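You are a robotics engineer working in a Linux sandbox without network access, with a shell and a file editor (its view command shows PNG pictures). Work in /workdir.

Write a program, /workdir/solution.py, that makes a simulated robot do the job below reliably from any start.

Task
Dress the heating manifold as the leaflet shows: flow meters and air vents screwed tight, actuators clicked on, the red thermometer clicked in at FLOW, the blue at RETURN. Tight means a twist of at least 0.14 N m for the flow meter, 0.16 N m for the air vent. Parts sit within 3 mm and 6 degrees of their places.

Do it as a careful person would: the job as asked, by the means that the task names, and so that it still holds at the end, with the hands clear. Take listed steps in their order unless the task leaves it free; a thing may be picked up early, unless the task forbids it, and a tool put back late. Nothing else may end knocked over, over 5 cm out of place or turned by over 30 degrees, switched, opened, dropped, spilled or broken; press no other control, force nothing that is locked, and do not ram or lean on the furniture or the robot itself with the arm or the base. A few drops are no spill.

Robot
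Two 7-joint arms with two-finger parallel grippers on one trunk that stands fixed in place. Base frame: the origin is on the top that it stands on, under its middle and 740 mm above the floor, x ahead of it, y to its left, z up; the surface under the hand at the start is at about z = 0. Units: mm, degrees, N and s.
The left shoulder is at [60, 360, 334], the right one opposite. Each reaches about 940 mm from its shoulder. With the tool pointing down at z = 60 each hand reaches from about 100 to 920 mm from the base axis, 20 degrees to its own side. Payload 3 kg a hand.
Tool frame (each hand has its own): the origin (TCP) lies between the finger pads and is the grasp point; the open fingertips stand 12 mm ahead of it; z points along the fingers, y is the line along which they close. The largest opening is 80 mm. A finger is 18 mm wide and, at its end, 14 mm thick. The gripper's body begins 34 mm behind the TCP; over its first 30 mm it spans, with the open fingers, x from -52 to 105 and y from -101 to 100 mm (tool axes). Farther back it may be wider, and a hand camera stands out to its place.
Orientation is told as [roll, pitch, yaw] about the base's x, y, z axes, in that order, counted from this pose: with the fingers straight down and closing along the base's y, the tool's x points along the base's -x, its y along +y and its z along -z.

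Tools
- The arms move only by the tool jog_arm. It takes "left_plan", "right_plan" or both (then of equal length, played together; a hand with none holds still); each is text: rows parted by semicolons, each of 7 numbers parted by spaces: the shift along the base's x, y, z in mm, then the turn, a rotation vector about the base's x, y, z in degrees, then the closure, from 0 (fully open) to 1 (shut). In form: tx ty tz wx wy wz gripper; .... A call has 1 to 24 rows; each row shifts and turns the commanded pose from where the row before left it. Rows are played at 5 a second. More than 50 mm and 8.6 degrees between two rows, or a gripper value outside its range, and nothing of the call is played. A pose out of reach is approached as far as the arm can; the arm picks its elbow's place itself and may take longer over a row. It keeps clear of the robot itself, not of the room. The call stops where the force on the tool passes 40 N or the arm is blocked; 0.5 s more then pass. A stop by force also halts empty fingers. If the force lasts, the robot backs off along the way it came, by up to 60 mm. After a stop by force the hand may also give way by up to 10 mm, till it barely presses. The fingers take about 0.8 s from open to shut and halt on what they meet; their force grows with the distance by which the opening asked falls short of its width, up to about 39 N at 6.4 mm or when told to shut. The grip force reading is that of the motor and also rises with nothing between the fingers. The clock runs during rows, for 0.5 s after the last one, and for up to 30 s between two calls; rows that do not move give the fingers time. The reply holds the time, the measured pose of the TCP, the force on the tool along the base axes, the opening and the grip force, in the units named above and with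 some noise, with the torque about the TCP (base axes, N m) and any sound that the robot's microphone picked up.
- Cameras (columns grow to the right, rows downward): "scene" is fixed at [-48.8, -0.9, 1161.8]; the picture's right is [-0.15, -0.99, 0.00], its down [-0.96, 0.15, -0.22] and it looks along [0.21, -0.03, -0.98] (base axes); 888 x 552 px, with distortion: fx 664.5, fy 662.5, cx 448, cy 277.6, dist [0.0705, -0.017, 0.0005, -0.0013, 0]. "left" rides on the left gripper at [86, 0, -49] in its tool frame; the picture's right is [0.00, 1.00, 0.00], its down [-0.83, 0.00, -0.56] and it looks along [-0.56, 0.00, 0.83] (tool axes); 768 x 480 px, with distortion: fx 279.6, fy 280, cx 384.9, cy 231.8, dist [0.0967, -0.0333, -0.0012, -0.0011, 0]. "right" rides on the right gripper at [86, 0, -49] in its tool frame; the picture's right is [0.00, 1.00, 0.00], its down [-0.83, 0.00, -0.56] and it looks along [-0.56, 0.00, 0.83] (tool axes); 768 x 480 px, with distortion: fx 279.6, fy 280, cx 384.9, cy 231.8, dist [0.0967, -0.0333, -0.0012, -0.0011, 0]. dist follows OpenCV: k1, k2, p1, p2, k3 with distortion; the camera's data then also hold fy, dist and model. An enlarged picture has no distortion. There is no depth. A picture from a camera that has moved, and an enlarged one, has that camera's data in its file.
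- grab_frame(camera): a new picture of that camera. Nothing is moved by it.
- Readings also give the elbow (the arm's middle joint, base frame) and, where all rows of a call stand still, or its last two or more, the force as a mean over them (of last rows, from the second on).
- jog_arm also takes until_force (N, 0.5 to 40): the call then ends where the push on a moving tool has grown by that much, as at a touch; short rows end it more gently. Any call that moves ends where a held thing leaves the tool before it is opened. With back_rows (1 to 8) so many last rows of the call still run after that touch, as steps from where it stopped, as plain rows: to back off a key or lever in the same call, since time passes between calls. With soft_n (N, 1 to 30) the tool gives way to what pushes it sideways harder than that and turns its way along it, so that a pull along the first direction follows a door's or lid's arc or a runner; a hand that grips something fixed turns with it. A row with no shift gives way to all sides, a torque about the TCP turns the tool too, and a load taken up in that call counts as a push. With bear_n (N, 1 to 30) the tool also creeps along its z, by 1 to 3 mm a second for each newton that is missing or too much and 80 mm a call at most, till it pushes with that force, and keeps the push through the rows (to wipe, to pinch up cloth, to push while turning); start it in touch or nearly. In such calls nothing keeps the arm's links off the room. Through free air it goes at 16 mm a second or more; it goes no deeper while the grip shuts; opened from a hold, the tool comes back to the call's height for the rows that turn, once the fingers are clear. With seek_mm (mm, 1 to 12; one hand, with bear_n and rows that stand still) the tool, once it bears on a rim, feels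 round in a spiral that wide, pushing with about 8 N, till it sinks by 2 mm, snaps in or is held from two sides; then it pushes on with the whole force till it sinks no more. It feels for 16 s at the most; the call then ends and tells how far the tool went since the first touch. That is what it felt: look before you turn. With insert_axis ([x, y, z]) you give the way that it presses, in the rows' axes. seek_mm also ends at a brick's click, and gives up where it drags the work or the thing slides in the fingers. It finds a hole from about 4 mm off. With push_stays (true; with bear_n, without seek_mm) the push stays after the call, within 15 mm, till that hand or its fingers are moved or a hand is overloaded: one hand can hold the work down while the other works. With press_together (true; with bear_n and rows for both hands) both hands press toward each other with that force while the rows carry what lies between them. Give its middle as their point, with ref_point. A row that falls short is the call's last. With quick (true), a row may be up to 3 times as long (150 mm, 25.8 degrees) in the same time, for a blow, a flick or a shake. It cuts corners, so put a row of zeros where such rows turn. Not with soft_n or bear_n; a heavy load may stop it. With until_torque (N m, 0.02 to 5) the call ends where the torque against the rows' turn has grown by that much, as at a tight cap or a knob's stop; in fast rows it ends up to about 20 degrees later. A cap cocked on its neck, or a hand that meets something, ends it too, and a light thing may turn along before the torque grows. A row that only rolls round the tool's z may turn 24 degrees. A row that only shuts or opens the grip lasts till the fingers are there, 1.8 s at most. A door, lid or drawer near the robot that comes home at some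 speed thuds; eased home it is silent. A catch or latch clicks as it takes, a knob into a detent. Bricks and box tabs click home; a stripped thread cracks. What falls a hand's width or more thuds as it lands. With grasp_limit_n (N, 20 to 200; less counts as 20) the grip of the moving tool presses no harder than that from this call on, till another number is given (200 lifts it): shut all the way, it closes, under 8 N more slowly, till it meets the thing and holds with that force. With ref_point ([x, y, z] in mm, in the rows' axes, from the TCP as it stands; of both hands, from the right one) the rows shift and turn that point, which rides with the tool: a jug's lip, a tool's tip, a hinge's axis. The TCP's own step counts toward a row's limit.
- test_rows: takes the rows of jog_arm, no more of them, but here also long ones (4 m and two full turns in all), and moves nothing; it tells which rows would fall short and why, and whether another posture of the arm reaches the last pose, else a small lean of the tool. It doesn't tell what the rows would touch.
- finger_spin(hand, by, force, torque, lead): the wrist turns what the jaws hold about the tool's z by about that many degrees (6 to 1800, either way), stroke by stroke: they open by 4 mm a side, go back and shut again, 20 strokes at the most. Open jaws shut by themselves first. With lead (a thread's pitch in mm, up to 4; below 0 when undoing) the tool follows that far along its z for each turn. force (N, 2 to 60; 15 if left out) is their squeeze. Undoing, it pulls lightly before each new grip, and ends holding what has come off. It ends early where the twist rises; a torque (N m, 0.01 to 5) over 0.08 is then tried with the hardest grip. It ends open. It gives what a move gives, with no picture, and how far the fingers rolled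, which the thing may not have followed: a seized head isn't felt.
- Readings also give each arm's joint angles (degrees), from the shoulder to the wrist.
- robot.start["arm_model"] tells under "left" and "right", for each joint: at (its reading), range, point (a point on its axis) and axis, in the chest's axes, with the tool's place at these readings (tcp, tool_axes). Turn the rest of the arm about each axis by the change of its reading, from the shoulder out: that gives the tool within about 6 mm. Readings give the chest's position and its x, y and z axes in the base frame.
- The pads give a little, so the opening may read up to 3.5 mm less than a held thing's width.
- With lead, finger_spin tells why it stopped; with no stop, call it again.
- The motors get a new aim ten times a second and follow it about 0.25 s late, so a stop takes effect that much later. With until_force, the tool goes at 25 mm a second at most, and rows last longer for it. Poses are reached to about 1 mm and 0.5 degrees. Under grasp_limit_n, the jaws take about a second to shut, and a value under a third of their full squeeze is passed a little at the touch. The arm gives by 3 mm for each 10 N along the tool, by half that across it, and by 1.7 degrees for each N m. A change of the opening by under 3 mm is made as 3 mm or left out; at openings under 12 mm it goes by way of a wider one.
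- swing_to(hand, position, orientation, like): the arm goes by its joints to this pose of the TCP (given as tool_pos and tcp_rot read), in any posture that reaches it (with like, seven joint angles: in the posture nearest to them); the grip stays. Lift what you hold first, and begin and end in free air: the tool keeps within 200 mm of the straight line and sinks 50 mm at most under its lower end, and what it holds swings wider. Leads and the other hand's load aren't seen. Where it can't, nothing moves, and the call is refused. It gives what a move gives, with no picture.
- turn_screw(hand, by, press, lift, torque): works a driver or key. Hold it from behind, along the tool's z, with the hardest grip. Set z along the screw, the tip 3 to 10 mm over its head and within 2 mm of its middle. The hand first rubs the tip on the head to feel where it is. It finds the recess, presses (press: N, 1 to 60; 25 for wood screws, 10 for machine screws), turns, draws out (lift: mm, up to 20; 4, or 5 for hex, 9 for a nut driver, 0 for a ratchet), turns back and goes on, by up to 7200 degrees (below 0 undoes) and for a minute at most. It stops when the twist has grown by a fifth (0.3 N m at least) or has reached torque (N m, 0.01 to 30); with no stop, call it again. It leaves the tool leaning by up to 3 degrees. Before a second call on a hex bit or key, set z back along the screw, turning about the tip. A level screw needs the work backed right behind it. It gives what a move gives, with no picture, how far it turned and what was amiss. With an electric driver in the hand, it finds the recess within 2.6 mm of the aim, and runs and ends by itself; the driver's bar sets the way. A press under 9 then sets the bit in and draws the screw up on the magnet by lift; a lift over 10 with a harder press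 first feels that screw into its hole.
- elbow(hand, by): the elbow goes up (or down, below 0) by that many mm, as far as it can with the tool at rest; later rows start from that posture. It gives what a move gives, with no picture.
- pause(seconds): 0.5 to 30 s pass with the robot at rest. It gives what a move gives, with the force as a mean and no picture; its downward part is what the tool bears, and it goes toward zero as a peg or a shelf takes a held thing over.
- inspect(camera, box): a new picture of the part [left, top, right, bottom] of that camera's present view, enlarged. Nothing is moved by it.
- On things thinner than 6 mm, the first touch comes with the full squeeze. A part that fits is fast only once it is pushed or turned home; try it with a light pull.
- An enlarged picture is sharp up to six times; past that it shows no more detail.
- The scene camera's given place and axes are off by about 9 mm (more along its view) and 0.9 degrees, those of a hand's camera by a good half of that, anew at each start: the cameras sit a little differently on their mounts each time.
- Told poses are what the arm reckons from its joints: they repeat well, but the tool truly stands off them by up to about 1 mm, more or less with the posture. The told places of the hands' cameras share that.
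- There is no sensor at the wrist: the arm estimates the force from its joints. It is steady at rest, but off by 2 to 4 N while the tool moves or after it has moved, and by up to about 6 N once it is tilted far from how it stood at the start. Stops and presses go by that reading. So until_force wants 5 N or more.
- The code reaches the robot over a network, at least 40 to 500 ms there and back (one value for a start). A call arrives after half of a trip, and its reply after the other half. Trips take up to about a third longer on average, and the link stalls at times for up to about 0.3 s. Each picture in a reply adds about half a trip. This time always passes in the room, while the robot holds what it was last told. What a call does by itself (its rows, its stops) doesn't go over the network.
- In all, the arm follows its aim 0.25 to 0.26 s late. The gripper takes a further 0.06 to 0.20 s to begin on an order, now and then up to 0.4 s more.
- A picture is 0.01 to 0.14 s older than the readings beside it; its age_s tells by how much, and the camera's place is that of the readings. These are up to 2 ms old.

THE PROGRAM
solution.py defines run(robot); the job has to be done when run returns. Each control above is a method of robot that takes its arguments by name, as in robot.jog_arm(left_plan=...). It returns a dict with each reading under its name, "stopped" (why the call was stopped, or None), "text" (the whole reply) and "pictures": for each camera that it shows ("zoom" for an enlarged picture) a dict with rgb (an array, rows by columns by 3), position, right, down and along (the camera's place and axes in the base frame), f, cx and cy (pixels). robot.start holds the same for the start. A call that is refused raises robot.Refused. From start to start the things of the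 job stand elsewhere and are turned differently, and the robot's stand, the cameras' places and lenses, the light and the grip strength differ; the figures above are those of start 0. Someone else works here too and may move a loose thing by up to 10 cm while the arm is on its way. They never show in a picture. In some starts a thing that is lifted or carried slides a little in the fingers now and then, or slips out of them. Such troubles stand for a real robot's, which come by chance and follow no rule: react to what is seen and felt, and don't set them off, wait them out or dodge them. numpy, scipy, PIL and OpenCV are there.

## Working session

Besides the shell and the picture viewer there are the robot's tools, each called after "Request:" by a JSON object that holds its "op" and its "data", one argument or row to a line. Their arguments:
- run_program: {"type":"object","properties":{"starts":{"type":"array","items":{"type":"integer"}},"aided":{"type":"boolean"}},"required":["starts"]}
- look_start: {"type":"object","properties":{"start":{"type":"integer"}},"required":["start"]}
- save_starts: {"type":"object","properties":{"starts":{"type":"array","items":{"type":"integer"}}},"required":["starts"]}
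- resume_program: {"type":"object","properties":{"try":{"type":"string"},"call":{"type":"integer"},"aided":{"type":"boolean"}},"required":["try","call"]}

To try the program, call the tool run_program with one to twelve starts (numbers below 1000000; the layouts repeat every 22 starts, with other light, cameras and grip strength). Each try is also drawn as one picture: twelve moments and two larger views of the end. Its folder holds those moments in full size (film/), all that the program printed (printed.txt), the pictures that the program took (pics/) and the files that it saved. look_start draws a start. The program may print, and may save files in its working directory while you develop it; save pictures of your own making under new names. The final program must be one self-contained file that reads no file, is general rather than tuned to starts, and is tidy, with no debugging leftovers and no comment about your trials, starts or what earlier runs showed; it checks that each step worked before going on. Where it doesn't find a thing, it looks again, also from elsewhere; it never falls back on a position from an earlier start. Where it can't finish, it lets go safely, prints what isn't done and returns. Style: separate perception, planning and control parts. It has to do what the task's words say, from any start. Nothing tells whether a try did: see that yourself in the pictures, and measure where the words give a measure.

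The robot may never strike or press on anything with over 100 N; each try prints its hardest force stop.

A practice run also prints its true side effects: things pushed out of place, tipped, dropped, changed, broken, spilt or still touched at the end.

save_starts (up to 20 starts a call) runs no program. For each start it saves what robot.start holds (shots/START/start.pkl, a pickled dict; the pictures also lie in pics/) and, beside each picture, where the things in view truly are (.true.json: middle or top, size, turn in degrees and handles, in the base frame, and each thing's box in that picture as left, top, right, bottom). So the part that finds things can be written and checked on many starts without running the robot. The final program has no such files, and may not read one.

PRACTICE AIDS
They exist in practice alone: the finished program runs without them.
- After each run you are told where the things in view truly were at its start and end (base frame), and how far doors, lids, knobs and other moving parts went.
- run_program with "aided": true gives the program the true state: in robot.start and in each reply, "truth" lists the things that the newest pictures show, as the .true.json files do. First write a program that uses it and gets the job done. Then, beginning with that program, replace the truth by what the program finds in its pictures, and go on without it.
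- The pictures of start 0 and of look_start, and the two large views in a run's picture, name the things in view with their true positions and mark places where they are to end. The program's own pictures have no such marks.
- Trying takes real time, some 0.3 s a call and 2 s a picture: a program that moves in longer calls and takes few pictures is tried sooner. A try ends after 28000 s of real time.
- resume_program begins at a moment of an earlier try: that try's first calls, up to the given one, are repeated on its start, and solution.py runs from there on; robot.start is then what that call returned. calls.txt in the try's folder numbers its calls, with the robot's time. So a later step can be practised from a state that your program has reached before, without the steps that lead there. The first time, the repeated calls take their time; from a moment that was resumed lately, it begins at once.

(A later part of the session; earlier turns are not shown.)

```bash
cd /workdir; cat src/50_plan.py; cat dev/eval_plan.py; cut -c1-220 /tmp/plan.txt | tail -40; pgrep -af eval_plan
```

```text
@dataclass(frozen=True)
class Grip:
    """How the fingers hold a part: its width between them, the height on its axis where they meet it, how far they
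    lean from the axis (the camera goes toward the top) and how far ahead of the TCP the axis passes.
    Skewed fingers come down turned about the vertical, and swing the part into line as they shut."""

    width: float
    height: float
    tilt: float = 0.0
    ahead: float = 0.0
    skew: float = 0.0
    endwise: bool = False

    @cached_property
    def held(self):
        """The part's pose in the tool's frame."""
        R = turn(90 * EY) @ turn(90 * UP) @ TOOL_DOWN if self.endwise else turn(self.tilt * EY) @ TOOL_DOWN
        return Pose(self.height * UP - self.ahead * R[:, 2], R).inverse()

    @property
    def straddle(self):
        """The opening at which the fingers first touch the part."""
        skew = np.radians(abs(self.skew))
        return self.width / np.cos(skew) + 18 * np.tan(skew)

    @property
    def cost(self):
        """Skewed, slanted and shallow grips are less sure."""
        return abs(self.skew) / 50 + abs(np.sin(np.radians(2 * self.tilt))) / 4 + ramp(self.ahead, 6, 12) + self.endwise / 4


def fingertip_room(lean, above):
    """How far to draw leaning fingers back from a point so that their tips stay clear of the ground below it."""
    lean = np.radians(abs(lean))
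    return max(0.0, 12 + 9 * np.tan(lean) - (above - 1.6) / np.cos(lean))


def upright_grips(width, height, tilts, ground=0.0):
    return [Grip(width, height, tilt, fingertip_room(tilt, height - ground)) for tilt in tilts]


def lying_grips(kind, width, heights, tilts, skews=(0,)):
    rest = kind.resting(np.zeros(2), direction(0, kind.lying))
    return [Grip(width, height, tilt, fingertip_room(kind.lying - abs(tilt), rest.at(height)[2]), skew)
            for skew in skews for height in heights for tilt in tilts]


def endwise_grips(kind):
    return [Grip(kind.height, kind.height / 2, ahead=ahead, endwise=True) for ahead in (2, 7)]


SLANTS, ACROSS, SKEWS = (0, 15, -15, 25, -25, 35, 45), (90, -90, 70, -70, 110, -110), (0, 20, -20, 40, -40)
DIALS = (RED_DIAL, BLUE_DIAL)
# Grips with which a part can be fitted, put on its foot elsewhere, and moved as it lies; the best come first.
FITTING = {METER: [Grip(16, 44)], VENT: [Grip(32, 37)], COLLAR: [Grip(34, 20)], RING: [Grip(33, 14)],
           ACTUATOR: [Grip(41, 38)], **{kind: upright_grips(40, 28, SLANTS, 18.4) for kind in DIALS}}
STANDING = {METER: upright_grips(16, 44, SLANTS) + lying_grips(METER, 16, [42], [72, 77, 67]),
            VENT: upright_grips(32, 35, SLANTS) + lying_grips(VENT, 32, [34], [63, 55, 70]),
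            ACTUATOR: upright_grips(41, 36, SLANTS) + lying_grips(ACTUATOR, 41, [35], [63, 55, 70]),
            COLLAR: upright_grips(34, 12, SLANTS), RING: upright_grips(33, 9.5, SLANTS), RED_DIAL: [], BLUE_DIAL: []}
SHIFTING = {METER: lying_grips(METER, 16, [36, 46], ACROSS, SKEWS) + lying_grips(METER, 24, [11], ACROSS, SKEWS),
            VENT: lying_grips(VENT, 32, [28], ACROSS, SKEWS[:3]) + endwise_grips(VENT),
            ACTUATOR: lying_grips(ACTUATOR, 41, [26], ACROSS, SKEWS[:3]) + endwise_grips(ACTUATOR),
            COLLAR: [], RING: [], **{kind: lying_grips(kind, 40, [25], [48, 30, 65]) for kind in DIALS}}


@dataclass(eq=False)
class Seat:
    """Where a part ends, and the shape and pose of what it goes over or into there."""

    name: str
    kind: Kind
    pose: Pose
    guide: Lathe
    base: Pose
    part: Part = None

    @property
    def mouth(self):
        """How far above its place the part meets the guide."""
        return self.base.at(self.guide.height)[2] - self.pose.p[2]

    @property
    def drop(self):
        """How far above its place the part is let go: a flow meter is longer than the fingers."""
        return 5.0 if self.kind is COLLAR else 0.0


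def leaflet_steps(manifold):
    """All seats, in the leaflet's order."""
    bars = {"FLOW": manifold.FLOW, "RETURN": manifold.RETURN}

    def row(kind, guide, bar):
        bases = [manifold.on_bar(bars[bar], y) for y in manifold.CIRCUITS]
        return [Seat(f"{kind.name} {i}", kind, base, guide, base) for i, base in enumerate(bases, 1)]

    def end(kind, guide, bar, y, height):
        return Seat(f"{kind.name} at {bar}", kind, manifold.on_bar(bars[bar], y, height), guide,
                    manifold.on_bar(bars[bar], y))

    return [*row(METER, manifold.METER_STUD, "FLOW"),
            *(end(VENT, manifold.VENT_STUD, bar, manifold.VENT_END, 0.0) for bar in bars),
            *row(COLLAR, METER, "FLOW"),
            *(end(kind, manifold.WELL, bar, manifold.WELL_END, 1.6) for kind, bar in zip((RED_DIAL, BLUE_DIAL), bars)),
            *row(RING, manifold.VALVE, "RETURN"), *row(ACTUATOR, RING, "RETURN")]


@dataclass
class Stop:
    """A pose of the tool that is reached straight down from a posture above it, with the jaws at an opening."""

    tool: Pose
    rise: float
    joints: np.ndarray
    opening: float
    cost: float

    @property
    def hover(self):
        return self.tool.shifted(self.rise * UP)


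@dataclass
class Move:
    """One part is taken up and brought to a goal: its seat, or a better place on the table."""

    side: str
    part: Part
    grip: Grip
    pick: Stop
    goal: Pose
    put: Stop
    seat: Seat = None

    @property
    def cost(self):
        return self.pick.cost + self.put.cost + self.grip.cost


class Reach:
    """The stops that one arm has for handling one part, with the other arm parked."""

    RISE = 65.0

    def __init__(self, world, side, part, coming=()):
        self.side, self.chain, self.kind = side, world.chains[side], part.kind
        self.obstacles = Obstacles([*world.things([part]), *world.arm_solids(other(side), parked=True), *coming])
        self.barred = world.barred[side]

    def _room(self, tool, width, rise):
        """The gap that the hand keeps beside things on its way down, and the play of its jaws; None if it touches."""
        if tool.axis[2] > -0.25 or any(tool.is_near(barred, 15, 12) for barred in self.barred):
            return None
        best = None
        for play in (5, 8, 14):
            points = tool(hand_points(round(width + play)))
            if points[:, 2].min() < 1 or self.obstacles.gap(points) < 1:
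                break
            room = self.obstacles.gap(np.vstack([points + up * UP for up in (6, rise / 2, rise)]))
            if room > play / 3:
                best = room, play
        return best

    def _stop(self, tool, opening, rise, cost):
        low = self.chain.solve(tool)
        high = None if low is None else self.chain.solve(tool.shifted(rise * UP), low)
        if high is None or np.abs(high - low).max() > 35:
            return None
        gap = min(arm_gap(self.chain, q, self.obstacles) for q in (low, high))
        awkward = max(self.chain.awkwardness(q) for q in (low, high))
        if gap < 8 or awkward > 1.6:
            return None
        return Stop(tool, rise, high, opening, cost + awkward + ramp(gap, 30, 8) / 2 + abs(low[6] + 45) / 600)

    def _best(self, tools, width, rise):
        free = [(ramp(room[0], 14, 2) + 4 / room[1] - 0.3, width + room[1], tool)
                for tool in tools if (room := self._room(tool, width, rise))]
        best = None
        for cost, opening, tool in sorted(free, key=lambda entry: entry[0]):
            if best and best.cost < cost + 0.15:
                break
            stop = self._stop(tool, opening, rise, cost)
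            if stop and (best is None or stop.cost < best.cost):
                best = stop
        return best

    def pick(self, grip, pose):
        if pose.axis[2] > 0.95:
            spins = np.arange(0, 360, 10)
        else:
            side = unit(np.cross(pose.axis, UP))
            pose = Pose(pose.p, np.column_stack([np.cross(side, pose.axis), side, pose.axis]))
            spins = np.r_[span(25, 5), 180 + span(25, 5)] if grip.endwise else (0, 180)
        tools = [pose * Pose(np.zeros(3), turn(spin * UP)) * grip.held.inverse() for spin in spins]
        return self._best([tool.turned(turn(grip.skew * UP), tool.p) for tool in tools], grip.straddle, self.RISE)

    def put(self, held, width, pose, headings, rise=RISE):
        middle = self.kind.middle(pose)
        return self._best([pose.turned(turn(heading * UP), middle) * held.inverse() for heading in headings], width, rise)

    def over_seat(self, held, width, seat):
        return self.put(held, width, seat.pose.shifted(seat.drop * UP), np.arange(0, 360, 4), seat.mouth - seat.drop + 48)

    def free_spots(self, near):
        """Places on the table with room round them, those near a point and in easy reach first."""
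        spots = grid(np.arange(180, 620, 50), np.arange(-550, 551, 50), [0])
        room = np.min([solid.distance(spots + 12 * UP) for solid in self.obstacles.solids], 0)
        reach = np.linalg.norm((spots - self.chain.shoulder)[:, :2], axis=1)
        cost = np.linalg.norm(spots - near, axis=1) / 400 + np.abs(reach - 440) / 150 + 2 * ramp(room, 130, 55)
        order = np.argsort(cost)
        return spots[order][room[order] > 55]


class Planner:
    """Chooses the next move toward filling a seat: fit a part, else stand one up, else shift one into the open.
    The coming solids are those of parts that will be on the manifold when it is this seat's turn."""

    def __init__(self, world, seat, coming=()):
        self.seat = seat
        self.now = cache(lambda side, part: Reach(world, side, part))
        self.then = cache(lambda side, part: Reach(world, side, part, coming))
        self.seating = cache(lambda side, part, grip: self.then(side, part).over_seat(grip.held, grip.width, seat))

    def fits(self, part, pose):
        """Ways to fit a part from a pose; more slanted grips are tried only while none is easy."""
        moves = []
        for grip in FITTING[part.kind]:
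            for side in HANDS:
                pick = self.then(side, part).pick(grip, pose)
                if pick and (put := self.seating(side, part, grip)):
                    moves.append(Move(side, part, grip, pick, self.seat.pose, put, self.seat))
            if any(move.cost < 1.2 for move in moves):
                break
        return moves

    def _picks(self, table, part, pose):
        """The easiest ways to take a part up with the grips of a table, some for each arm."""
        ways = []
        for side in HANDS:
            picks = [(pick.cost + grip.cost, side, grip, pick) for grip in table[part.kind]
                     if (pick := self.now(side, part).pick(grip, pose))]
            ways += sorted(picks, key=lambda entry: entry[0])[:2]
        return [entry[1:] for entry in sorted(ways, key=lambda entry: entry[0])]

    def stands(self, part, pose):
        """Ways to put a part on its foot where it can be fitted from."""
        for side, grip, pick in self._picks(STANDING, part, pose):
            reach, moves = self.now(side, part), []
            for spot in reach.free_spots(pose.p)[:50]:
                goal = part.kind.resting(spot)
                put = reach.put(grip.held, grip.width, goal, np.arange(0, 360, 20))
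                if put and put.cost < 1.6 and any(move.pick.cost < 1 for move in self.fits(part, goal)):
                    moves.append(Move(side, part, grip, pick, goal, put))
                    if put.cost < 0.7 or len(moves) == 5:
                        break
            if moves:
                return moves
        return []

    def shifts(self, part, pose):
        """A way to lay a part down where it can be stood up or fitted from."""
        middle = part.kind.middle(pose)
        for side, grip, pick in self._picks(SHIFTING, part, pose):
            reach, lying = self.now(side, part), pick.tool * grip.held
            for spot, heading in itertools.product(reach.free_spots(middle)[:10], (0, 60, -60, 120, -120, 180)):
                goal = lying.turned(turn(heading * UP), middle).shifted((spot - middle) * [1, 1, 0])
                put = reach.put(grip.held, grip.width, goal, [0])
                if put and put.cost < 1.2 and any(move.pick.cost < 1 for move in
                                                  self.fits(part, goal) or self.stands(part, goal)):
                    return [Move(side, part, grip, pick, goal, put)]
        return []

    def next_move(self, parts):
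        if not any(self.seating(side, parts[0], grip) for grip in FITTING[self.seat.kind] for side in HANDS):
            return None
        for ways in (self.fits, self.stands, self.shifts):
            moves = [move for part in parts for move in ways(part, part.pose)]
            if moves:
                return min(moves, key=lambda move: move.cost)
        return None


exec(open('/workdir/dev/off.py').read())
from multiprocessing import Pool
def world_of(f):
    D=pickle.load(open(f,'rb')); s=start(D['start']%22)
    w=World({h:Chain(s['arm_model'][h],Pose(s['chest position'],np.transpose(s['chest axes']))) for h in HANDS})
    w.manifold=Manifold(Pose(*D['manifold'])); w.leaflet=Pose(*D['leaflet']); w.surveyed=True; w.joints={h:w.parked(h) for h in HANDS}
    w.parts=[Part([k for k in KINDS if k.name==n][0],Pose(p,R)) for n,p,R in D['parts']]
    for p in w.parts:
        t=angle_between(p.pose.axis,UP)
        if t<20: p.pose=Pose([*p.middle[:2],6*(p.kind in DIALS)])
        elif t>70: p.pose=p.kind.resting(p.middle,direction(heading_of(p.pose.axis),p.kind.lying))
    return w
def show(w,mv):
    c=max(mv.pick.cost,mv.put.cost); sd=mv.side; k=mv.part.kind
    w.joints[other(sd)]=w.parked(other(sd))
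    r1=Router(w,sd,hand_points(round(mv.pick.opening))).route(w.joints[sd],mv.pick.joints)
    r2=Router(w,sd,np.vstack([hand_points(mv.grip.width),load_points(k,mv.grip.held)]),[mv.part]).route(mv.pick.joints,mv.put.joints); w.joints[sd]=mv.put.joints
    r3=Router(w,sd,hand_points(round(mv.put.opening))).route(w.joints[sd],w.parked(sd))
    mv.part.pose=mv.goal; mv.part.seated=bool(mv.seat)
    return ' '+sd[0].upper()+(k.name.split()[-1][0] if k not in DIALS else 'T')+('' if mv.seat else '^' if mv.goal.axis[2]>.99 else '~')+(f'{mv.grip.tilt:g}' if mv.grip.tilt else '')+('e' if mv.grip.endwise else '')+(f's{mv.grip.skew:g}' if mv.grip.skew else '')+(f'({mv.pick.cost:.1f},{mv.put.cost:.1f})' if c>1.5 else '')+''.join(f'!R{i}' for i,r in enumerate((r1,r2,r3),1) if r is None)
def desc(L): return str([(p.middle.round().astype(int).tolist()[:2],round(heading_of(p.pose.axis)),round(angle_between(p.pose.axis,UP))) for p in L])
def one(f):
    w=world_of(f); o=os.path.basename(f)[:-4]+': '; t0=time.time(); worst=0; S=leaflet_steps(w.manifold)
    coming=[x for s in S[:4] for x in Part(s.kind,s.pose).solids]
    for p in w.loose(VENT):
        for _ in range(3):
            mv=Planner(w,S[4],coming).next_move([p])
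            if mv is None: o+=' **NO early '+desc([p]); break
            if mv.seat: break
            o+=show(w,mv)
    o+=' |'
    for seat in S:
        for _ in range(3):
            if not w.loose(seat.kind): o+=' missing'; break
            t=time.time(); mv=Planner(w,seat).next_move(w.loose(seat.kind)); worst=max(worst,time.time()-t)
            if mv is None: o+=f' **NO {seat.name} '+desc(w.loose(seat.kind)); break
            o+=show(w,mv)
            if mv.seat: break
    return o+f'  [{time.time()-t0:.0f}s max {worst:.0f}s]'
if __name__=='__main__':
    fs=sorted(glob.glob('/workdir/dev/worlds/*.pkl'),key=lambda f:int(os.path.basename(f)[:-4]))
    with Pool(2) as p:
        for o in p.imap(one,[f for f in fs if len(sys.argv)<2 or os.path.basename(f)[:-4] in sys.argv]): print(o,flush=True)
0:  Lv^63(2.5,0.3) | Rm^72 Rm Lm^72 Lm Rm~90 Rm^72 Rm Rm~-70s-20 Rm^72 Rm Lv Lv Rc Rc Lc Lc^45 Lc LT RT Lr Lr Lr^-15 Lr Rr^-25 Lr La Ra^70 Ra Ra^70 Ra La^70 La  [106s max 11s]
1:  | Rm Rm^72 Rm Lm^72 Lm Rm~-90s-20 Rm^72 Lm Lv Lv Lc Rc Lc Lc^15(1.8,0.1) Lc LT LT Rr Lr(1.9,0.7) Rr^45 Lr Lr^25(1.8,0.1) Lr La^-15 La Ra^70 La Ra^70 La Ra~e Ra^70 La  [225s max 42s]
```

```bash
cd /workdir; cat src/20_view.py src/30_find.py
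```

```text
# ======================================================================================
# Perception
# ======================================================================================


class Camera:
    """What is learnt about a hand camera: its error on the mount and the colour that the table has for it."""

    def __init__(self):
        self.error = Pose(np.zeros(3))
        self.table = None


class View:
    """One picture, the camera's place and the known solids that may hide things in it."""

    def __init__(self, picture, camera, screens=()):
        self.rgb, self.camera, self.screens = picture["rgb"], camera, list(screens)
        axes = np.transpose([picture["right"], picture["down"], picture["along"]])
        self.told = Pose(picture["position"], Rotation.from_matrix(axes).as_matrix())
        self.focal = np.array([picture["f"], picture.get("fy", picture["f"])])
        self.centre = np.array([picture["cx"], picture["cy"]])
        self.lens = np.array(picture.get("dist", np.zeros(5)), float)
        self.size = np.array(self.rgb.shape[1::-1])
        self.smoothed = {}

    @property
    def pose(self):
        return self.told * self.camera.error

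    def image(self, local):
        """Pixels of points that are given in the camera's frame."""
        depth = np.maximum(local[..., 2], 1.0)
        x, y = local[..., 0] / depth, local[..., 1] / depth
        k1, k2, p1, p2, k3 = self.lens
        r2 = np.minimum(x * x + y * y, 2.6)
        gain = 1 + r2 * (k1 + r2 * (k2 + r2 * k3))
        bent = [x * gain + 2 * p1 * x * y + p2 * (r2 + 2 * x * x), y * gain + 2 * p2 * x * y + p1 * (r2 + 2 * y * y)]
        return np.stack(bent, -1) * self.focal + self.centre

    def rays(self, pixels):
        matrix = np.array([[self.focal[0], 0, self.centre[0]], [0, self.focal[1], self.centre[1]], [0, 0, 1]])
        flat = cv2.undistortPoints(np.reshape(pixels, (-1, 1, 2)).astype(float), matrix, self.lens)[:, 0]
        return np.c_[flat, np.ones(len(flat))] @ self.pose.R.T

    def on_level(self, pixels, z):
        rays = self.rays(pixels)
        return self.pose.p + rays * ((z - self.pose.p[2]) / np.minimum(rays[:, 2:], -1e-6))

    def scale(self, point):
        """Pixels to the millimetre at a point."""
        return self.focal[0] / max(self.pose.local(point)[2], 1.0)

    def behind(self, solids):
        """The same picture, with more things that may hide parts of it."""
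        view = copy.copy(self)
        view.screens = self.screens + list(solids)
        vars(view).pop("depth", None)
        return view

    @cached_property
    def depth(self):
        """How far the sight is free, at every fourth pixel."""
        columns, rows = (np.arange(2, size, 4) for size in self.size)
        rays, free = self.rays(grid(rows, columns)[:, ::-1]), np.full(len(rows) * len(columns), 1e4)
        for solid in self.screens:
            free = np.minimum(free, solid.first_hit(self.pose.p, rays))
        return cv2.erode(free.reshape(len(rows), -1).astype(np.float32), np.ones((3, 3)))

    def look(self, points):
        """The pixels of points, and whether each is in sight."""
        local = self.pose.local(points)
        pixels = self.image(local)
        cell = np.clip(pixels, 0, self.size - 1).astype(int) // 4
        inside = np.all((pixels > 5) & (pixels < self.size - 6), -1) & (local[..., 2] > 20)
        return pixels, inside & (local[..., 2] < self.depth[cell[..., 1], cell[..., 0]] + 6)

    def tones(self, blur):
        """Logarithms of brightness, of red over green and of green over blue."""
        blur = round(max(blur, 0.6) * 2) / 2
        if blur not in self.smoothed:
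            mix = np.array([[0.2, 0.4, 0.1], [1, -1, 0], [0, 1, -1]], np.float32)
            self.smoothed[blur] = cv2.GaussianBlur(np.log(self.rgb + np.float32(12)) @ mix.T, (0, 0), blur)
        return self.smoothed[blur]

    @cached_property
    def colours(self):
        """For each pixel, how much it looks like BRASS, RED, BLUE and PALE; the table is the reference."""
        red, yellow = np.moveaxis(self.tones(1)[..., 1:] - self.camera.table, -1, 0)
        is_red, is_blue = ramp(red - 0.3 * yellow, 0.2, 0.45), ramp(red + yellow, -0.7, -0.95)
        is_brass = ramp(yellow, 0.12, 0.35) * (1 - is_red)
        is_pale = ramp(red + yellow, -0.1, -0.25) * (1 - is_blue) * (1 - is_red)
        return np.dstack([is_brass, is_red, is_blue, is_pale]).astype(np.float32)


def sample(image, pixels):
    flat = pixels.reshape(-1, pixels.shape[-2], 2).astype(np.float32)
    values = cv2.remap(image, flat, None, cv2.INTER_LINEAR, borderMode=cv2.BORDER_REPLICATE)
    return values.reshape(*pixels.shape[:-1], -1)


def learn_table(camera, views):
    """Most of the ground in front of the robot is bare table."""
    ground = grid(np.arange(150, 600, 10), np.arange(-550, 550, 10), [0])
    tones = []
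    for view in views:
        pixels, seen = view.look(ground)
        tones.append(sample(view.tones(1), pixels)[seen, 1:])
    camera.table = np.median(np.vstack(tones), 0)


def across(view, points, tangents):
    """Unit vectors in the picture at right angles to an outline."""
    ahead, here = (view.image(view.pose.local(p)) for p in (points + 0.1 * tangents, points))
    return unit(ahead - here)[:, ::-1] * [1, -1]


def match_edges(view, shape, pose, reach):
    """Pairs points of a shape's outline with the nearest clear edges in the picture."""
    scale = view.scale(pose.at(shape.height / 2))
    points, tangents = shape.edges(pose, view.pose.p, max(1.0, 1.5 / scale))
    pixels, seen = view.look(points)
    if seen.sum() < 10:
        return None
    points, pixels, normals = points[seen], pixels[seen], across(view, points[seen], tangents[seen])
    reach = max(reach * scale, 1.0)
    steps = np.arange(-np.ceil(2 * reach) - 2, np.ceil(2 * reach) + 3) / 2
    line = pixels[:, None] + normals[:, None] * steps[:, None]
    beside = normals[:, None, ::-1] * [1, -1] * max(0.4 * scale, 0.7)
    tones = view.tones(min(0.4 * scale, 1.5))
    profile = sum(sample(tones, line + side * beside) for side in (-1, 0, 1)) / 3
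    slope = np.linalg.norm(profile[:, 2:] - profile[:, :-2], axis=2)
    before, here, after, steps = slope[:, :-2], slope[:, 1:-1], slope[:, 2:], steps[2:-2]
    merit = np.minimum(here, 0.3) * ((here > before) & (here >= after)) * np.exp(-(steps / reach) ** 2)
    best = np.arange(len(points)), merit.argmax(1)
    bend = np.minimum(before[best] - 2 * here[best] + after[best], -1e-9)
    found = pixels + normals * (steps[best[1]] + 0.25 * (before[best] - after[best]) / bend)[:, None]
    clear = merit[best] > 0.012
    return pose.local(points[clear]), normals[clear], found[clear], reach


def fit(arrange, spreads, reaches):
    """Finds the numbers with which outlines lie best on the edges in their pictures.

    arrange(numbers) lists (view, shape, pose); the numbers start at zero and are expected within spreads."""
    spreads, numbers = np.array(spreads, float), np.zeros(len(spreads))
    for reach in reaches:
        matches = [match_edges(*sighting, reach) for sighting in arrange(numbers)]

        def misses(trial):
            rows = [np.zeros(0)]
            for (view, _, pose), match in zip(arrange(trial), matches):
                if match:
                    points, normals, found, pixels = match
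                    rows.append(np.sum((view.image(view.pose.local(pose(points))) - found) * normals, 1) / pixels)
            return np.concatenate(rows) * 2.5

        miss = misses(numbers)
        slopes = np.column_stack([(misses(numbers + step) - miss) / 0.01 for step in np.diag(spreads) * 0.01])
        change = np.zeros(len(spreads))
        for _ in range(4):
            weighted = slopes.T / (1 + (miss + slopes @ change) ** 2) / 10
            change = -np.linalg.solve(weighted @ slopes + np.eye(len(change)), weighted @ miss + numbers / spreads)
        numbers = numbers + change * spreads
    return numbers


def flat_pose(x, y, heading):
    return Pose([x, y, 0], turn(heading * UP))


def find_manifold(views):
    """Slides the pattern of brass fittings and bare steel over the pictures."""
    plain = Manifold(Pose(-Manifold.MIDDLE * [1, 1, 0]))
    brass = np.array([pose.at(shape.height / 2) for shape, pose in plain.fittings])
    steel = plain.pose(grid([plain.RETURN, plain.FLOW], [25, -25, -75, -125, -185], [plain.BAR]))
    xs, ys = np.arange(0, 720, 3.0), np.arange(-600, 600, 3.0)
    maps = []
    for colour, level in ((BRASS, brass[0, 2]), (PALE, plain.BAR)):
        looks = [(view, *view.look(grid(xs, ys, [level]).reshape(len(xs), -1, 3))) for view in views]
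        total = sum(sample(view.colours, pixels)[..., colour] * seen for view, pixels, seen in looks)
        maps.append(cv2.GaussianBlur(total / (sum(seen for *_, seen in looks) + 0.1), (0, 0), 1.5).astype(np.float32))
    best = (0.0, None)
    for heading in span(60, 3):
        score = 1.0
        for image, points in zip(maps, (brass, steel)):
            shifts = np.round(flat_pose(0, 0, heading)(points)[:, :2] / 3).astype(int)
            score = score * sum(np.roll(image, -shift, (0, 1)) for shift in shifts) / len(shifts)
        i, j = np.unravel_index(score.argmax(), score.shape)
        if score[i, j] > best[0]:
            best = (score[i, j], flat_pose(xs[i], ys[j], heading) * plain.pose)
    return Manifold(best[1]) if best[0] > 0.3 else None


def align_view(view, manifold):
    """The shift of the manifold over the table with which its fittings look most like brass in one view."""
    shifts = grid(span(18, 1.5), span(18, 1.5), [0])
    score = np.zeros(len(shifts))
    for shape, pose in manifold.fittings:
        points, _, areas = shape.skin(pose, view.pose.p, 4.0)
        pixels, seen = view.look(points + shifts[:, None])
        score += (sample(view.colours, pixels)[..., BRASS] * seen) @ areas
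    return shifts[score.argmax()]


def calibrate(camera, views, manifold):
    """Finds the error of one camera's mount together with the manifold's exact pose."""
    feet = np.array([pose.p for _, pose in manifold.fittings])
    views = [view for view in views if view.look(feet + 10 * UP)[1].sum() >= 4]
    targets = [unit(view.pose.local(feet + align_view(view, manifold))) for view in views]
    spreads = np.array([10, 10, 3, 6, 6, 6, 0.7, 0.7, 0.7])

    def arrange(numbers):
        camera.error = Pose(numbers[3:6], turn(numbers[6:]))
        return Manifold(manifold.pose * flat_pose(*numbers[:3]))

    def misses(numbers):
        points = np.array([pose.p for _, pose in arrange(numbers).fittings])
        rows = [(unit(view.pose.local(points)) - target).ravel() * 100 for view, target in zip(views, targets)]
        return np.concatenate([*rows, numbers / spreads])

    rough = least_squares(misses, np.zeros(len(spreads)), loss="soft_l1").x

    def sightings(numbers):
        fittings = arrange(rough + numbers).fittings
        return [(view, shape, pose) for view in views for shape, pose in fittings]

    return arrange(rough + fit(sightings, spreads, (3, 2.5, 2, 1.5, 1, 0.7, 0.7)))


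def find_leaflet(views, manifold):
    """The leaflet stands behind the manifold, more or less to one side."""
    usual = manifold.pose * Leaflet.USUAL
    ys = span(600, 2)
    strip = usual(grid([0], ys, [10, 25, 40, 55]).reshape(len(ys), -1, 3))
    looks = [(view, *view.look(strip)) for view in views]
    pale = sum(np.sum((sample(view.colours, pixels)[..., PALE] - 0.5) * seen, 1) for view, pixels, seen in looks)
    pale /= sum(seen.sum(1) for *_, seen in looks) + 0.1
    rough = usual * Pose(EY * ys[np.convolve(pale, np.ones(int(Leaflet.width / 2)), "same").argmax()])

    def place(numbers):
        return rough.turned(turn(numbers[2] * UP), rough.p).shifted([*numbers[:2], 0])

    return place(fit(lambda numbers: [(view, Leaflet, place(numbers)) for view in views], (10, 10, 3), (12, 8, 5, 3)))


LIKELY = 0.45


def likeness(view, kind, pose, shifts=np.zeros((1, 3)), tolerance=0.7):
    """For each shift of a pose: how well the picture shows the part there (0 to 1), and how much of it is in sight."""
    scale = view.scale(kind.middle(pose))
    points, colours, areas = kind.skin(pose, view.pose.p, 3.5)
    pixels, seen = view.look(points + shifts[:, None])
    agree = np.take_along_axis(sample(view.colours, pixels), colours[None, :, None], 2)[..., 0]
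    weights = seen * areas / np.sqrt(np.bincount(colours, areas))[colours]
    colour = np.sum(agree * weights, 1) / (weights.sum(1) + 1e-6)
    in_sight = seen @ areas / areas.sum()

    points, tangents = kind.edges(pose, view.pose.p, 3.5)
    pixels, seen = view.look(points + shifts[:, None])
    blur = max(tolerance * scale, 1.0)
    normals = across(view, points, tangents) * 1.3 * blur
    tones = view.tones(blur * 0.8)
    over, along = (np.linalg.norm(sample(tones, pixels + way) - sample(tones, pixels - way), axis=2)
                   for way in (normals, normals[:, ::-1] * [1, -1]))
    edge = np.sum(ramp(over - 2 * along, 0.01, 0.1) * seen, 1) / (seen.sum(1) + 1e-6)
    return np.sqrt(colour * edge), in_sight


def best_views(views, kind, pose, count):
    """The views that show most of a part, and show it largest."""
    probes = pose(grid([-kind.radius, kind.radius], [-kind.radius, kind.radius], [0.3, 0.9]) * [0.7, 0.7, kind.height])
    merits = []
    for view in views:
        steep = unit(view.pose.p - pose.p)[2]
        merits.append(view.look(probes)[1].mean() ** 3 * view.scale(pose.p) * ramp(steep, 0.2, 0.8))
    return [views[i] for i in np.argsort(merits)[::-1][:count] if merits[i] > 0.25 * max(merits) > 0]


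def judge(views, kind, pose, shifts=np.zeros((1, 3)), tolerance=0.7):
    """The likeness over several views, for each shift."""
    if not views:
        return np.zeros(len(shifts))
    scores, weights = np.moveaxis([likeness(view, kind, pose, shifts, tolerance) for view in views], 1, 0)
    return np.sum(scores * weights ** 2, 0) / np.maximum(np.sum(weights ** 2, 0), 0.3 * len(views))


def refine(views, shape, pose, spreads, reaches, frame=np.eye(3)):
    """Fits a pose to the pictures. The spreads are those of its shift and its turn, in the axes of frame."""
    middle = pose.at(shape.height / 2)

    def place(numbers):
        return pose.turned(turn(frame @ numbers[3:]), middle).shifted(frame @ numbers[:3])

    return place(fit(lambda numbers: [(view, shape, place(numbers)) for view in views], spreads, reaches))


def refine_resting(views, kind, pose, reaches=(2.5, 1.8, 1.2, 0.8)):
    """Fits a part that rests on the table. Only a thermometer may lean on something at an angle of its own."""
    tilt = angle_between(pose.axis, UP)
    if 20 < tilt < 70:
        return refine(views, kind, pose, (4, 4, 2, 8, 8, 10), reaches)
    fitted = refine(views, kind, pose, (4, 4, 0.4, 0.4, 0.4, 10), reaches)
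    if tilt <= 20:
        return Pose([*kind.middle(fitted)[:2], pose.p[2]])
    return kind.resting(kind.middle(fitted), direction(heading_of(fitted.axis), kind.lying))


def colour_peaks(views, colour, level, size, cells):
    """The cells over which the views agree most on a colour at some height."""
    total, count = np.zeros((2, *cells.shape[:2]), np.float32)
    for view in views:
        pixels, seen = view.look(cells + level * UP)
        total += sample(view.colours, pixels)[..., colour] * seen
        count += seen
    pitch = np.linalg.norm(cells[0, 0] - cells[0, 1])
    share = cv2.GaussianBlur(total / np.maximum(count, 1), (0, 0), 0.75 * size / pitch)
    return cells[(share >= cv2.dilate(share, np.ones((7, 7)))) & (share > 0.08)]


def rests(kind, manifold):
    """The ways in which a part may rest, each as its poses over the origin for all headings."""
    ways = [[kind.resting(np.zeros(2))]]
    if kind in (RED_DIAL, BLUE_DIAL):
        ways = [[Pose(manifold.RACKED * UP)]]
    if kind.lying:
        ways.append([kind.resting(np.zeros(2), direction(heading, kind.lying)) for heading in range(0, 360, 15)])
    return ways


def guesses(views, kind, manifold, cells):
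    """Rough poses of what might be parts of a kind."""
    colour, height = kind.mark
    shifts = grid(*[span(max(8, 0.7 * kind.radius), 2)] * 2, [0])
    for poses in rests(kind, manifold):
        for peak in colour_peaks(views, colour, poses[0].at(height)[2], kind.radius, cells):
            placed = [pose.shifted(peak - pose.at(height) * [1, 1, 0]) for pose in poses]
            chosen = best_views(views, kind, placed[0], 2)
            if judge(chosen, kind, placed[0], shifts, 2.0).max() < 0.15:
                continue
            scores = np.array([judge(chosen, kind, pose, shifts, 1.5) for pose in placed])
            best = scores.max(1)
            for i in np.argsort(best)[::-1]:
                if best[i] > max(0.3, 0.8 * best.max()) and best[i] >= max(best[i - 1], best[(i + 1) % len(best)]):
                    yield placed[i].shifted(shifts[scores[i].argmax()])


def sunk_in(kind, pose, solids):
    """Whether a part would stand inside one of the solids."""
    core = pose(np.outer([kind.mark[1], 0.75 * kind.height], UP))
    return any(solid.distance(core).min() < 4 for solid in solids)


def find_parts(views, manifold, kinds, middle, reach, taken):
    """Lists (score, kind, pose) for the loose parts near a place and outside the taken room, the surest first."""
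    xs, ys = (middle[i] + span(reach[i], 3) for i in range(2))
    cells = grid(xs, ys, [0]).reshape(len(xs), len(ys), 3)
    found = []
    for kind in kinds:
        for pose in guesses(views, kind, manifold, cells):
            if manifold.on_table(pose.p) and not sunk_in(kind, pose, taken):
                chosen = best_views(views, kind, pose, 4)
                pose = refine_resting(chosen, kind, pose)
                found.append((float(judge(chosen, kind, pose)[0]), kind, pose))
    kept, taken = [], list(taken)
    for score, kind, pose in sorted(found, key=lambda entry: -entry[0]):
        if score > LIKELY and not sunk_in(kind, pose, taken):
            kept.append((score, kind, pose))
            taken += [solid.moved(pose) for solid in kind.solids]
    return kept


def locate_resting(views, kind, pose):
    """The exact pose of a part that rests about where it is expected, and how sure that is."""
    shifts = grid(span(6, 1), span(6, 1), [0])
    pose = pose.shifted(shifts[judge(views, kind, pose, shifts, 1.0).argmax()])
    pose = refine_resting(views, kind, pose, (2, 1.5, 1, 0.7, 0.5))
    return pose, float(judge(views, kind, pose, tolerance=0.5)[0])


def locate_held(view, kind, pose, tool):
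    """The exact pose of a part between the fingers, where it may have slid or swung, and how sure that is."""
    steps = grid(span(9, 1), [0], span(12, 1))
    shifts, best = steps @ tool.R.T, (-1.0, pose)
    for swing in span(24, 4):
        swung = pose.turned(turn(swing * tool.R[:, 1]), tool.p)
        scores = judge([view], kind, swung, shifts) * (1 - np.linalg.norm(steps, axis=1) / 100 - abs(swing) / 200)
        if scores.max() > best[0]:
            best = scores.max(), swung.shifted(shifts[scores.argmax()])
    pose = refine([view], kind, best[1], (2, 0.5, 2, 0.7, 3, 0.7), (2, 1.5, 1, 0.7, 0.5, 0.4), tool.R)
    return pose, float(judge([view], kind, pose, tolerance=0.5)[0])


def locate_guide(view, shape, pose):
    """The shift over the table that puts a stud, a well or a fitted part where the picture shows it."""
    return refine([view], shape, pose, (1.5, 1.5, 0.1, 0.1, 0.1, 0.1), (2, 1.5, 1, 0.7, 0.5)).p - pose.p


def locate_fitted(view, kind, pose):
    """The pose of a part on its guide, where it may stand too high, and how sure that is."""
    rises = grid([0], [0], np.arange(-2, 16, 0.5))
    pose = pose.shifted(rises[judge([view], kind, pose, rises, 0.5).argmax()])
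    pose = refine([view], kind, pose, (0.3, 0.3, 2, 1, 1, 0.1), (1.2, 0.8, 0.6, 0.4))
    return pose, float(judge([view], kind, pose, tolerance=0.5)[0])
```

```bash
cd /workdir; cat dev/log.py dev/t_mech.py dev/off.py dev/mk.sh dev/jm.py dev/collect.py dev/why.py dev/t_survey.py
```

```text
# ---------------- development only ----------------
import pickle,time,os,json
np.set_printoptions(precision=1,suppress=True,linewidth=200)
LOG=open('log.txt','w'); NC=[0]; STATE={}
def log(*a): print(f'[{NC[0]}]',*a,file=LOG,flush=True)
_call=Link.__call__
def spy(self,name,**k):
    NC[0]+=1
    try: r=_call(self,name,**k)
    except Trouble as e: log('REFUSED',name,e); raise
    for t in r.get('truth',[]): STATE.setdefault('truth',{})[(t['name'],tuple(np.round(np.array(t['centre'][:2])/12)))]=t
    opts={a:b for a,b in k.items() if a not in('left_plan','right_plan','position','orientation','like','hand','camera','box')}
    if 'time' in r:
        sd=k.get('hand') or ('left' if 'left_plan' in k else 'right')
        notes=[l for l in r['text'].split('\n') if l.strip() and not l.startswith(('left_','right_','time','chest','truth'))]
        if opts or r.get('stopped') or notes: log('  ',name,sd,opts,'t=%.0f'%r['time'],np.array(r[sd+'_tool_pos']),'F',np.array(r[sd+'_wrist_force']),'w',r[sd+'_grip_width'],' | '.join(notes)[:400])
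    return r
Link.__call__=spy
def wrap(name,fmt):
    f=globals()[name]
    def g(*a,**k):
        r=f(*a,**k); log(' ',name,fmt(a,r)); STATE.setdefault('seen',[]).append((NC[0],name,a,r)); dump_seen(name,a,r); return r
    globals()[name]=g
def dump_seen(name,a,r):
    v=a[0][0] if isinstance(a[0],list) else a[0]; shape=a[1]; P=r[0] if isinstance(r,tuple) else a[2].shifted(r)
    im=(255*(v.rgb/255.)**.8).astype('u1').copy(); px,seen=v.look(shape.edges(P,v.pose.p,1.5)[0])
    for u in px[seen]: cv2.circle(im,(int(u[0]*16),int(u[1]*16)),22,(0,255,0),-1,cv2.LINE_AA,4)
    cv2.imwrite(f'o{NC[0]:04d}_{name[7:]}.jpg',im[::-1,::-1,::-1]); STATE['seen'].clear()
wrap('locate_resting',lambda a,r:f'{a[1].name} d={a[1].middle(r[0])-a[1].middle(a[2])} ang={angle_between(r[0].axis,a[2].axis):.1f} s={r[1]:.2f}')
wrap('locate_held',lambda a,r:f'd={(a[1].middle(r[0])-a[1].middle(a[2]))@a[3].R} ang={turn_vector(turn_onto(a[2].axis,r[0].axis))@a[3].R} s={r[1]:.2f}')
wrap('locate_guide',lambda a,r:f'd={r}')
wrap('locate_fitted',lambda a,r:f'{a[1].name} d={r[0].p-a[2].p} ang={angle_between(r[0].axis,UP):.1f} s={r[1]:.2f}')
KN={k.name:k for k in KINDS}
def save_state(c,seats=()):
    w=c.world; P=lambda p:(p.p,p.R)
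    pickle.dump(dict(manifold=P(w.manifold.pose),leaflet=P(w.leaflet),parts=[(p.kind.name,*P(p.pose)) for p in w.parts],seated=[p.seated for p in w.parts],
      seats=[w.parts.index(s.part) if s.part in w.parts else None for s in seats],
      cams={h:(a.camera.error.p,a.camera.error.R,a.camera.table,*P(a.manifold.pose)) for h,a in c.arms.items()}),open('world.pkl' if not os.path.exists('world.pkl') else f'state{NC[0]:04d}.pkl','wb'))
def resumed(robot):
    """a crew in the state named in dev/resume.json"""
    if 'arm_model' in robot.start and robot.start['time']==0: return None,None
    R=json.load(open('/workdir/dev/resume.json')); s0=pickle.load(open(f"/workdir/shots/{R['start']%22}/start.pkl",'rb')); D=pickle.load(open('/workdir/runs/'+R['state'],'rb'))
    for k in ('arm_model','chest position','chest axes'): robot.start.setdefault(k,s0[k])
    robot.start['pictures']=s0['pictures'] if 'left' not in robot.start.get('pictures',{}) else robot.start['pictures']; NC[0]=R['call']
    c=Crew(robot); w=c.world; w.manifold=Manifold(Pose(*D['manifold'])); w.leaflet=Pose(*D['leaflet']); w.surveyed=True
    w.parts=[Part(KN[n],Pose(p,Q),s) for (n,p,Q),s in zip(D['parts'],D.get('seated',[False]*30))]
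    for h,a in c.arms.items():
        e=D['cams'][h]; a.camera.error=Pose(*e[:2]); a.camera.table=e[2]; a.manifold=Manifold(Pose(*e[3:]))
    seats=leaflet_steps(w.manifold)
    for s,i in zip(seats,D.get('seats',[])): s.part=None if i is None else w.parts[i]
    return c,seats
def truth_near(name,p):
    L=[t for t in STATE.get('truth',{}).values() if name in t['name']]
    return min(L,key=lambda t:np.linalg.norm(np.array(t['centre'][:2])-p[:2])) if L else None
def bear(h,seatpose,n,rows=8,**k):
    h.arm.jog([STILL]*rows,bear_n=n,**k); log('     foot',(h.arm.pose*h.arm.load.held).p-seatpose.p)
def run(robot):
    c,seats=resumed(robot)
    if c is None: c=Crew(robot); c.survey(); seats=leaflet_steps(c.world.manifold)
    save_state(c,seats); w=c.world
    for i in (15,19,10,5):
        seat=seats[i]
        while not seat.part:
            save_state(c,seats); mv=Planner(w,seat).next_move(w.loose(seat.kind)); log('MOVE',seat.name,mv.side,mv.grip,bool(mv.seat),mv.part.middle)
            h=Handling(c,mv); a=h.arm; h.take()
            if not mv.seat: h.put_down(); continue
            S=h._aim(); a.settle(h._tool_for(S).shifted((seat.mouth+3)*UP))
            if seat.kind is VENT:
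                bear(h,S,8,12)
                for k in range(6): c.link('finger_spin',hand=a.side,by=240,force=15,lead=1.5); log('     foot',(a.pose*a.load.held).p-S.p)
            else:
                for n in (5,8,12,16,20,25,30): bear(h,S,n,12 if n==5 else 6)
                for k in range(8): a.jog([[0,0,1.5,0,0,0]]+[STILL]*3,until_force=20); log('     foot',(a.pose*a.load.held).p-S.p)
                h._see_load(); bear(h,S,25,12)
            h._let_go(S,True); seat.part=h.part
            locate_fitted(h._close_up(seat.kind,S,[p for p in w.parts if p.pose.is_near(S,8,180)]),seat.kind,S)
        if i==15: seats[19]=Seat('act',ACTUATOR,seat.pose,RING,seat.base)
"""offline helpers"""
import glob,json,os,pickle,time,sys
from PIL import Image
exec(''.join(open(f).read() for f in sorted(glob.glob('/workdir/src/[0-8]*.py'))))
np.set_printoptions(precision=2,suppress=True,linewidth=170)
def pic(f):
    j=json.load(open(f[:-4]+'.json')); j['rgb']=np.array(Image.open(f).convert('RGB')); return j
def load(f,cam,screens=(),opening=80):
    v=View(pic(f),cam); tool=v.told*HAND_CAMERA.inverse(); v.name=os.path.basename(f)
    v.screens=[s.moved(tool) for s in fingers(opening)+HAND[:1]]+STAND+list(screens); return v
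def draw(v,bodies,solids=(),gamma=.8,up=1):
    im=(255*(v.rgb/255.)**gamma).astype('u1'); im=cv2.resize(im,None,fx=up,fy=up,interpolation=cv2.INTER_CUBIC)
    def dots(P,col):
        px,seen=v.look(P)
        for u in (px[seen]+.5)*up-.5: cv2.circle(im,(int(u[0]*16),int(u[1]*16)),10,col,-1,cv2.LINE_AA,4)
    for shape,pose in bodies: dots(shape.edges(pose,v.pose.p,max(1,3/up/v.scale(pose.p)))[0],(0,255,0))
    for s in solids:
        P=s.surface(4); L=np.abs(s.pose.local(P))/s.half
        dots(P[(((L>.999).sum(1)>=2) if not s.cylinder else (L[:,2]>.999)&(np.hypot(L[:,0],L[:,1])>.99))&(P[:,2]>-1)],(255,0,255))
    return im
def mont(ims,cols,scale=1,out='/workdir/v/m.png',rot=True):
    ims=[cv2.resize(i[::-1,::-1] if rot else i,None,fx=scale,fy=scale,interpolation=cv2.INTER_AREA) for i in ims]; h=max(i.shape[0] for i in ims); w=max(i.shape[1] for i in ims)
    M=np.zeros((h*-(-len(ims)//cols),w*cols,3),'u1')
    for k,i in enumerate(ims): M[k//cols*h:k//cols*h+i.shape[0],k%cols*w:k%cols*w+i.shape[1]]=i
    Image.fromarray(M).save(out)
def start(n): return pickle.load(open(f'/workdir/shots/{n}/start.pkl','rb'))
class Fake:
    """kinematic stand-in for the robot"""
    class Refused(Exception): pass
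    def __init__(s,n):
        s.start=start(n); s.r={k:v for k,v in s.start.items() if k not in('pictures','arm_model')}; s.n=0
        s.ch={h:Chain(s.start['arm_model'][h],Pose(s.start['chest position'],np.transpose(s.start['chest axes']))) for h in HANDS}
    def swing_to(s,hand,position,orientation,like):
        s.n+=1; s.r=dict(s.r); s.r.update({hand+'_tool_pos':position,hand+'_tcp_rot':orientation,hand+'_joint angles':like}); return s.r
    def jog_arm(s,**k): return s.r
    def grab_frame(s,camera): print('   pic',camera,np.round(s.r[camera+'_tool_pos']),np.round(s.r[camera+'_tcp_rot']),np.round(s.r[camera+'_joint angles']),s.n); return {'pictures':s.start['pictures']}
    def inspect(s,camera,box): return {'pictures':{'zoom':s.start['pictures'][camera]}}
def survey_of(d):
    """calibrated views of a survey run"""
    cams={h:Camera() for h in HANDS}; W=[];Z=[]; last=None
    for f in sorted(glob.glob(d+'/pics/*.png')):
        k=f[:-4].split('_')[-1]
        if '/000_' in f or k=='scene': continue
        if k=='zoom': Z.append(load(f,cams[last]))
        else: last=k; W.append(load(f,cams[k]))
    Z=Z[:-1]
    for h in HANDS: learn_table(cams[h],[v for v in W if v.camera is cams[h]])
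    m0=find_manifold(W); ms={h:calibrate(c,[v for v in W+Z if v.camera is c],m0) for h,c in cams.items()}
    for h in HANDS: cams[h].m=ms[h]
    a,b=ms.values(); m=Manifold(Pose((a.pose.p+b.pose.p)/2,turn(UP*(heading_of(a.pose.R[:,0]+b.pose.R[:,0])))))
    for v in W+Z: v.screens+=m.solids; v.__dict__.pop('depth',None)
    lf=find_leaflet(W,m)
    for v in W+Z: v.screens.append(Leaflet.solid(lf)); v.__dict__.pop('depth',None)
    return W,Z,m,lf,cams,pickle.load(open(d+'/truth.pkl','rb'))
def cached(d):
    f='/tmp/cache_'+os.path.basename(d)+'.pkl'
    if not os.path.exists(f):
        W,Z,m,lf,cams,T=survey_of(d); pickle.dump(([(v.name,[h for h in HANDS if cams[h] is v.camera][0]) for v in W+Z],len(W),(m.pose.p,m.pose.R),(lf.p,lf.R),{h:(c.error.p,c.error.R,c.table) for h,c in cams.items()},T),open(f,'wb'))
    names,n,m,lf,cs,T=pickle.load(open(f,'rb')); m=Manifold(Pose(*m)); lf=Pose(*lf); cams={h:Camera() for h in HANDS}
    for h,c in cams.items(): c.error=Pose(*cs[h][:2]); c.table=cs[h][2]
    V=[load(d+'/pics/'+k,cams[h],m.solids+[Leaflet.solid(lf)]) for k,h in names]
    return V[:n],V[n:],m,lf,cams,T
SURVEYS=sorted(glob.glob('/workdir/runs/019_*')+glob.glob('/workdir/runs/020_*'))
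def truth_error(kind,pose,T):
    c=[t for t in T if kind.name in t['name']]
    if not c: return None
    t=min(c,key=lambda t:np.linalg.norm(kind.middle(pose)-t['centre'])); d=kind.middle(pose)-t['centre']
    return d,angle_between(pose.axis,direction(t['yaw'],t['tilt']))
def found(d):
    return [([k for k in KINDS if k.name==n][0],Pose(p,R)) for n,p,R in pickle.load(open('/tmp/found_'+os.path.basename(d)+'.pkl','rb'))]
def crop(v,k,P,size=200,r=55,dots=True):
    c=k.middle(P); u=v.look(c[None])[0][0]; h=r*v.scale(c); up=size/2/h
    A=np.array([[up,0,size/2-up*u[0]],[0,up,size/2-up*u[1]]])
    im=cv2.warpAffine((255*(v.rgb/255.)**.8).astype('u1'),A,(size,size),flags=cv2.INTER_CUBIC)
    if dots:
        px,seen=v.look(k.edges(P,v.pose.p,r*8/size)[0])
        for w in px[seen]@A[:,:2].T+A[:,2]: cv2.circle(im,(int(w[0]*16),int(w[1]*16)),8,(0,255,0),-1,cv2.LINE_AA,4)
    return im
#!/bin/bash
# mk.sh tail.py : library parts plus a tail -> solution.py
cd /workdir; cat src/[0-8]*.py "$@" > solution.py; python3 -m py_compile solution.py
import sys,glob,cv2,numpy as np
d=glob.glob('/workdir/runs/'+sys.argv[1]+'*')[0]; fs=sorted(glob.glob(d+'/o*.jpg'))
if len(sys.argv)>2: fs=[f for f in fs if any((a.isdigit() and int(f.split('/o')[-1][:4])==int(a)) or (not a.isdigit() and '-' not in a and a in f.split('/')[-1]) or ('-' in a and int(a.split('-')[0])<=int(f.split('/o')[-1][:4])<=int(a.split('-')[1])) for a in sys.argv[2:])]
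fs=fs[:24]; cols=min(len(fs),4 if len(fs)<=12 else 6); w=min(500,1560//cols); h=w*480//600; M=np.zeros((h*-(-len(fs)//cols),w*cols,3),'u1')
for k,f in enumerate(fs):
    i=cv2.resize(cv2.imread(f)[:,84:684],(w,h),interpolation=cv2.INTER_AREA); cv2.putText(i,f.split('/')[-1][1:-4],(2,12),0,.45,(255,255,0),1); M[k//cols*h:k//cols*h+h,k%cols*w:k%cols*w+w]=i
cv2.imwrite('/workdir/v/m.png',M)
import glob,pickle,re,os
for f in sorted(glob.glob('/workdir/runs/*/world.pkl')):
    n=int(re.search(r'start(\d+)',f).group(1)); D=pickle.load(open(f,'rb')); D['start']=n; D['run']=os.path.dirname(f)
    o=f'/workdir/dev/worlds/{n%22}.pkl'
    if not os.path.exists(o): pickle.dump(D,open(o,'wb'))
exec(open('/workdir/dev/eval_plan.py').read().split("def one(f)")[0])
def why(r,tool,width,rise):
    if tool.axis[2]>-.25: return 'up'
    P=tool(hand_points(width+8))
    if P[:,2].min()<1.2: return 'table%.0f'%P[:,2].min()
    if r.obstacles.gap(P)<1.2:
        i=int(np.argmin([s.distance(P).min() for s in r.obstacles.solids])); return 'hit%d@%s'%(i,','.join('%d'%x for x in tool.local(P[r.obstacles.solids[i].distance(P).argmin()])))
    if r._room(tool,width+8,rise) is None: return 'room'
    low=r.chain.solve(tool)
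    if low is None: return 'ik'
    high=r.chain.solve(tool.shifted(rise*UP),low)
    if high is None or np.abs(high-low).max()>35: return 'ik2'
    gap=min(arm_gap(r.chain,q,r.obstacles) for q in (low,high)); aw=max(r.chain.awkwardness(q) for q in (low,high))
    if gap<8: return 'arm%.0f'%gap
    return ('awk%.1f'%aw+str(low.round().astype(int).tolist())) if aw>1.6 else 'OK%.1f'%r.stop(tool,width,rise).cost
def picks(w,part,G,sides=HANDS):
    for g in G:
        for sd in sides:
            r=Reach(w,sd,part); out=[]; r._best=lambda tools,width,rise:[why(r,t,width,rise) for t in tools]
            print(g.tilt,g.endwise*'e',sd,' '.join(x for x in r.pick(g,part.pose) if x!='up'))
def near(w,xy): return min(w.parts,key=lambda p:np.linalg.norm(p.middle[:2]-xy))
def fill(w,n):
    S=leaflet_steps(w.manifold)
    for s in S[:n]: w.parts.append(Part(s.kind,s.pose,True))
    return S
def tally(o): return {k:n for k in ('up','table','hit','room','ik','arm','awk','OK') if (n:=sum(x.startswith(k) for x in o))}
def spy(w,sd,p):
    r=Reach(w,sd,p); r._best=lambda tools,width,rise:[why(r,t,width,rise) for t in tools]; return r
import pickle,time
def run(robot):
    c=Crew(robot); c.survey(); w=c.world
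    print(len(w.parts),[k.name for k in KINDS if len(w.loose(k))<k.count],round(time.process_time()))
    pickle.dump(dict(manifold=(w.manifold.pose.p,w.manifold.pose.R),leaflet=(w.leaflet.p,w.leaflet.R),parts=[(p.kind.name,p.pose.p,p.pose.R) for p in w.parts],
       cams={h:(a.camera.error.p,a.camera.error.R,a.camera.table,a.manifold.pose.p,a.manifold.pose.R) for h,a in c.arms.items()}),open('world.pkl','wb'))
```

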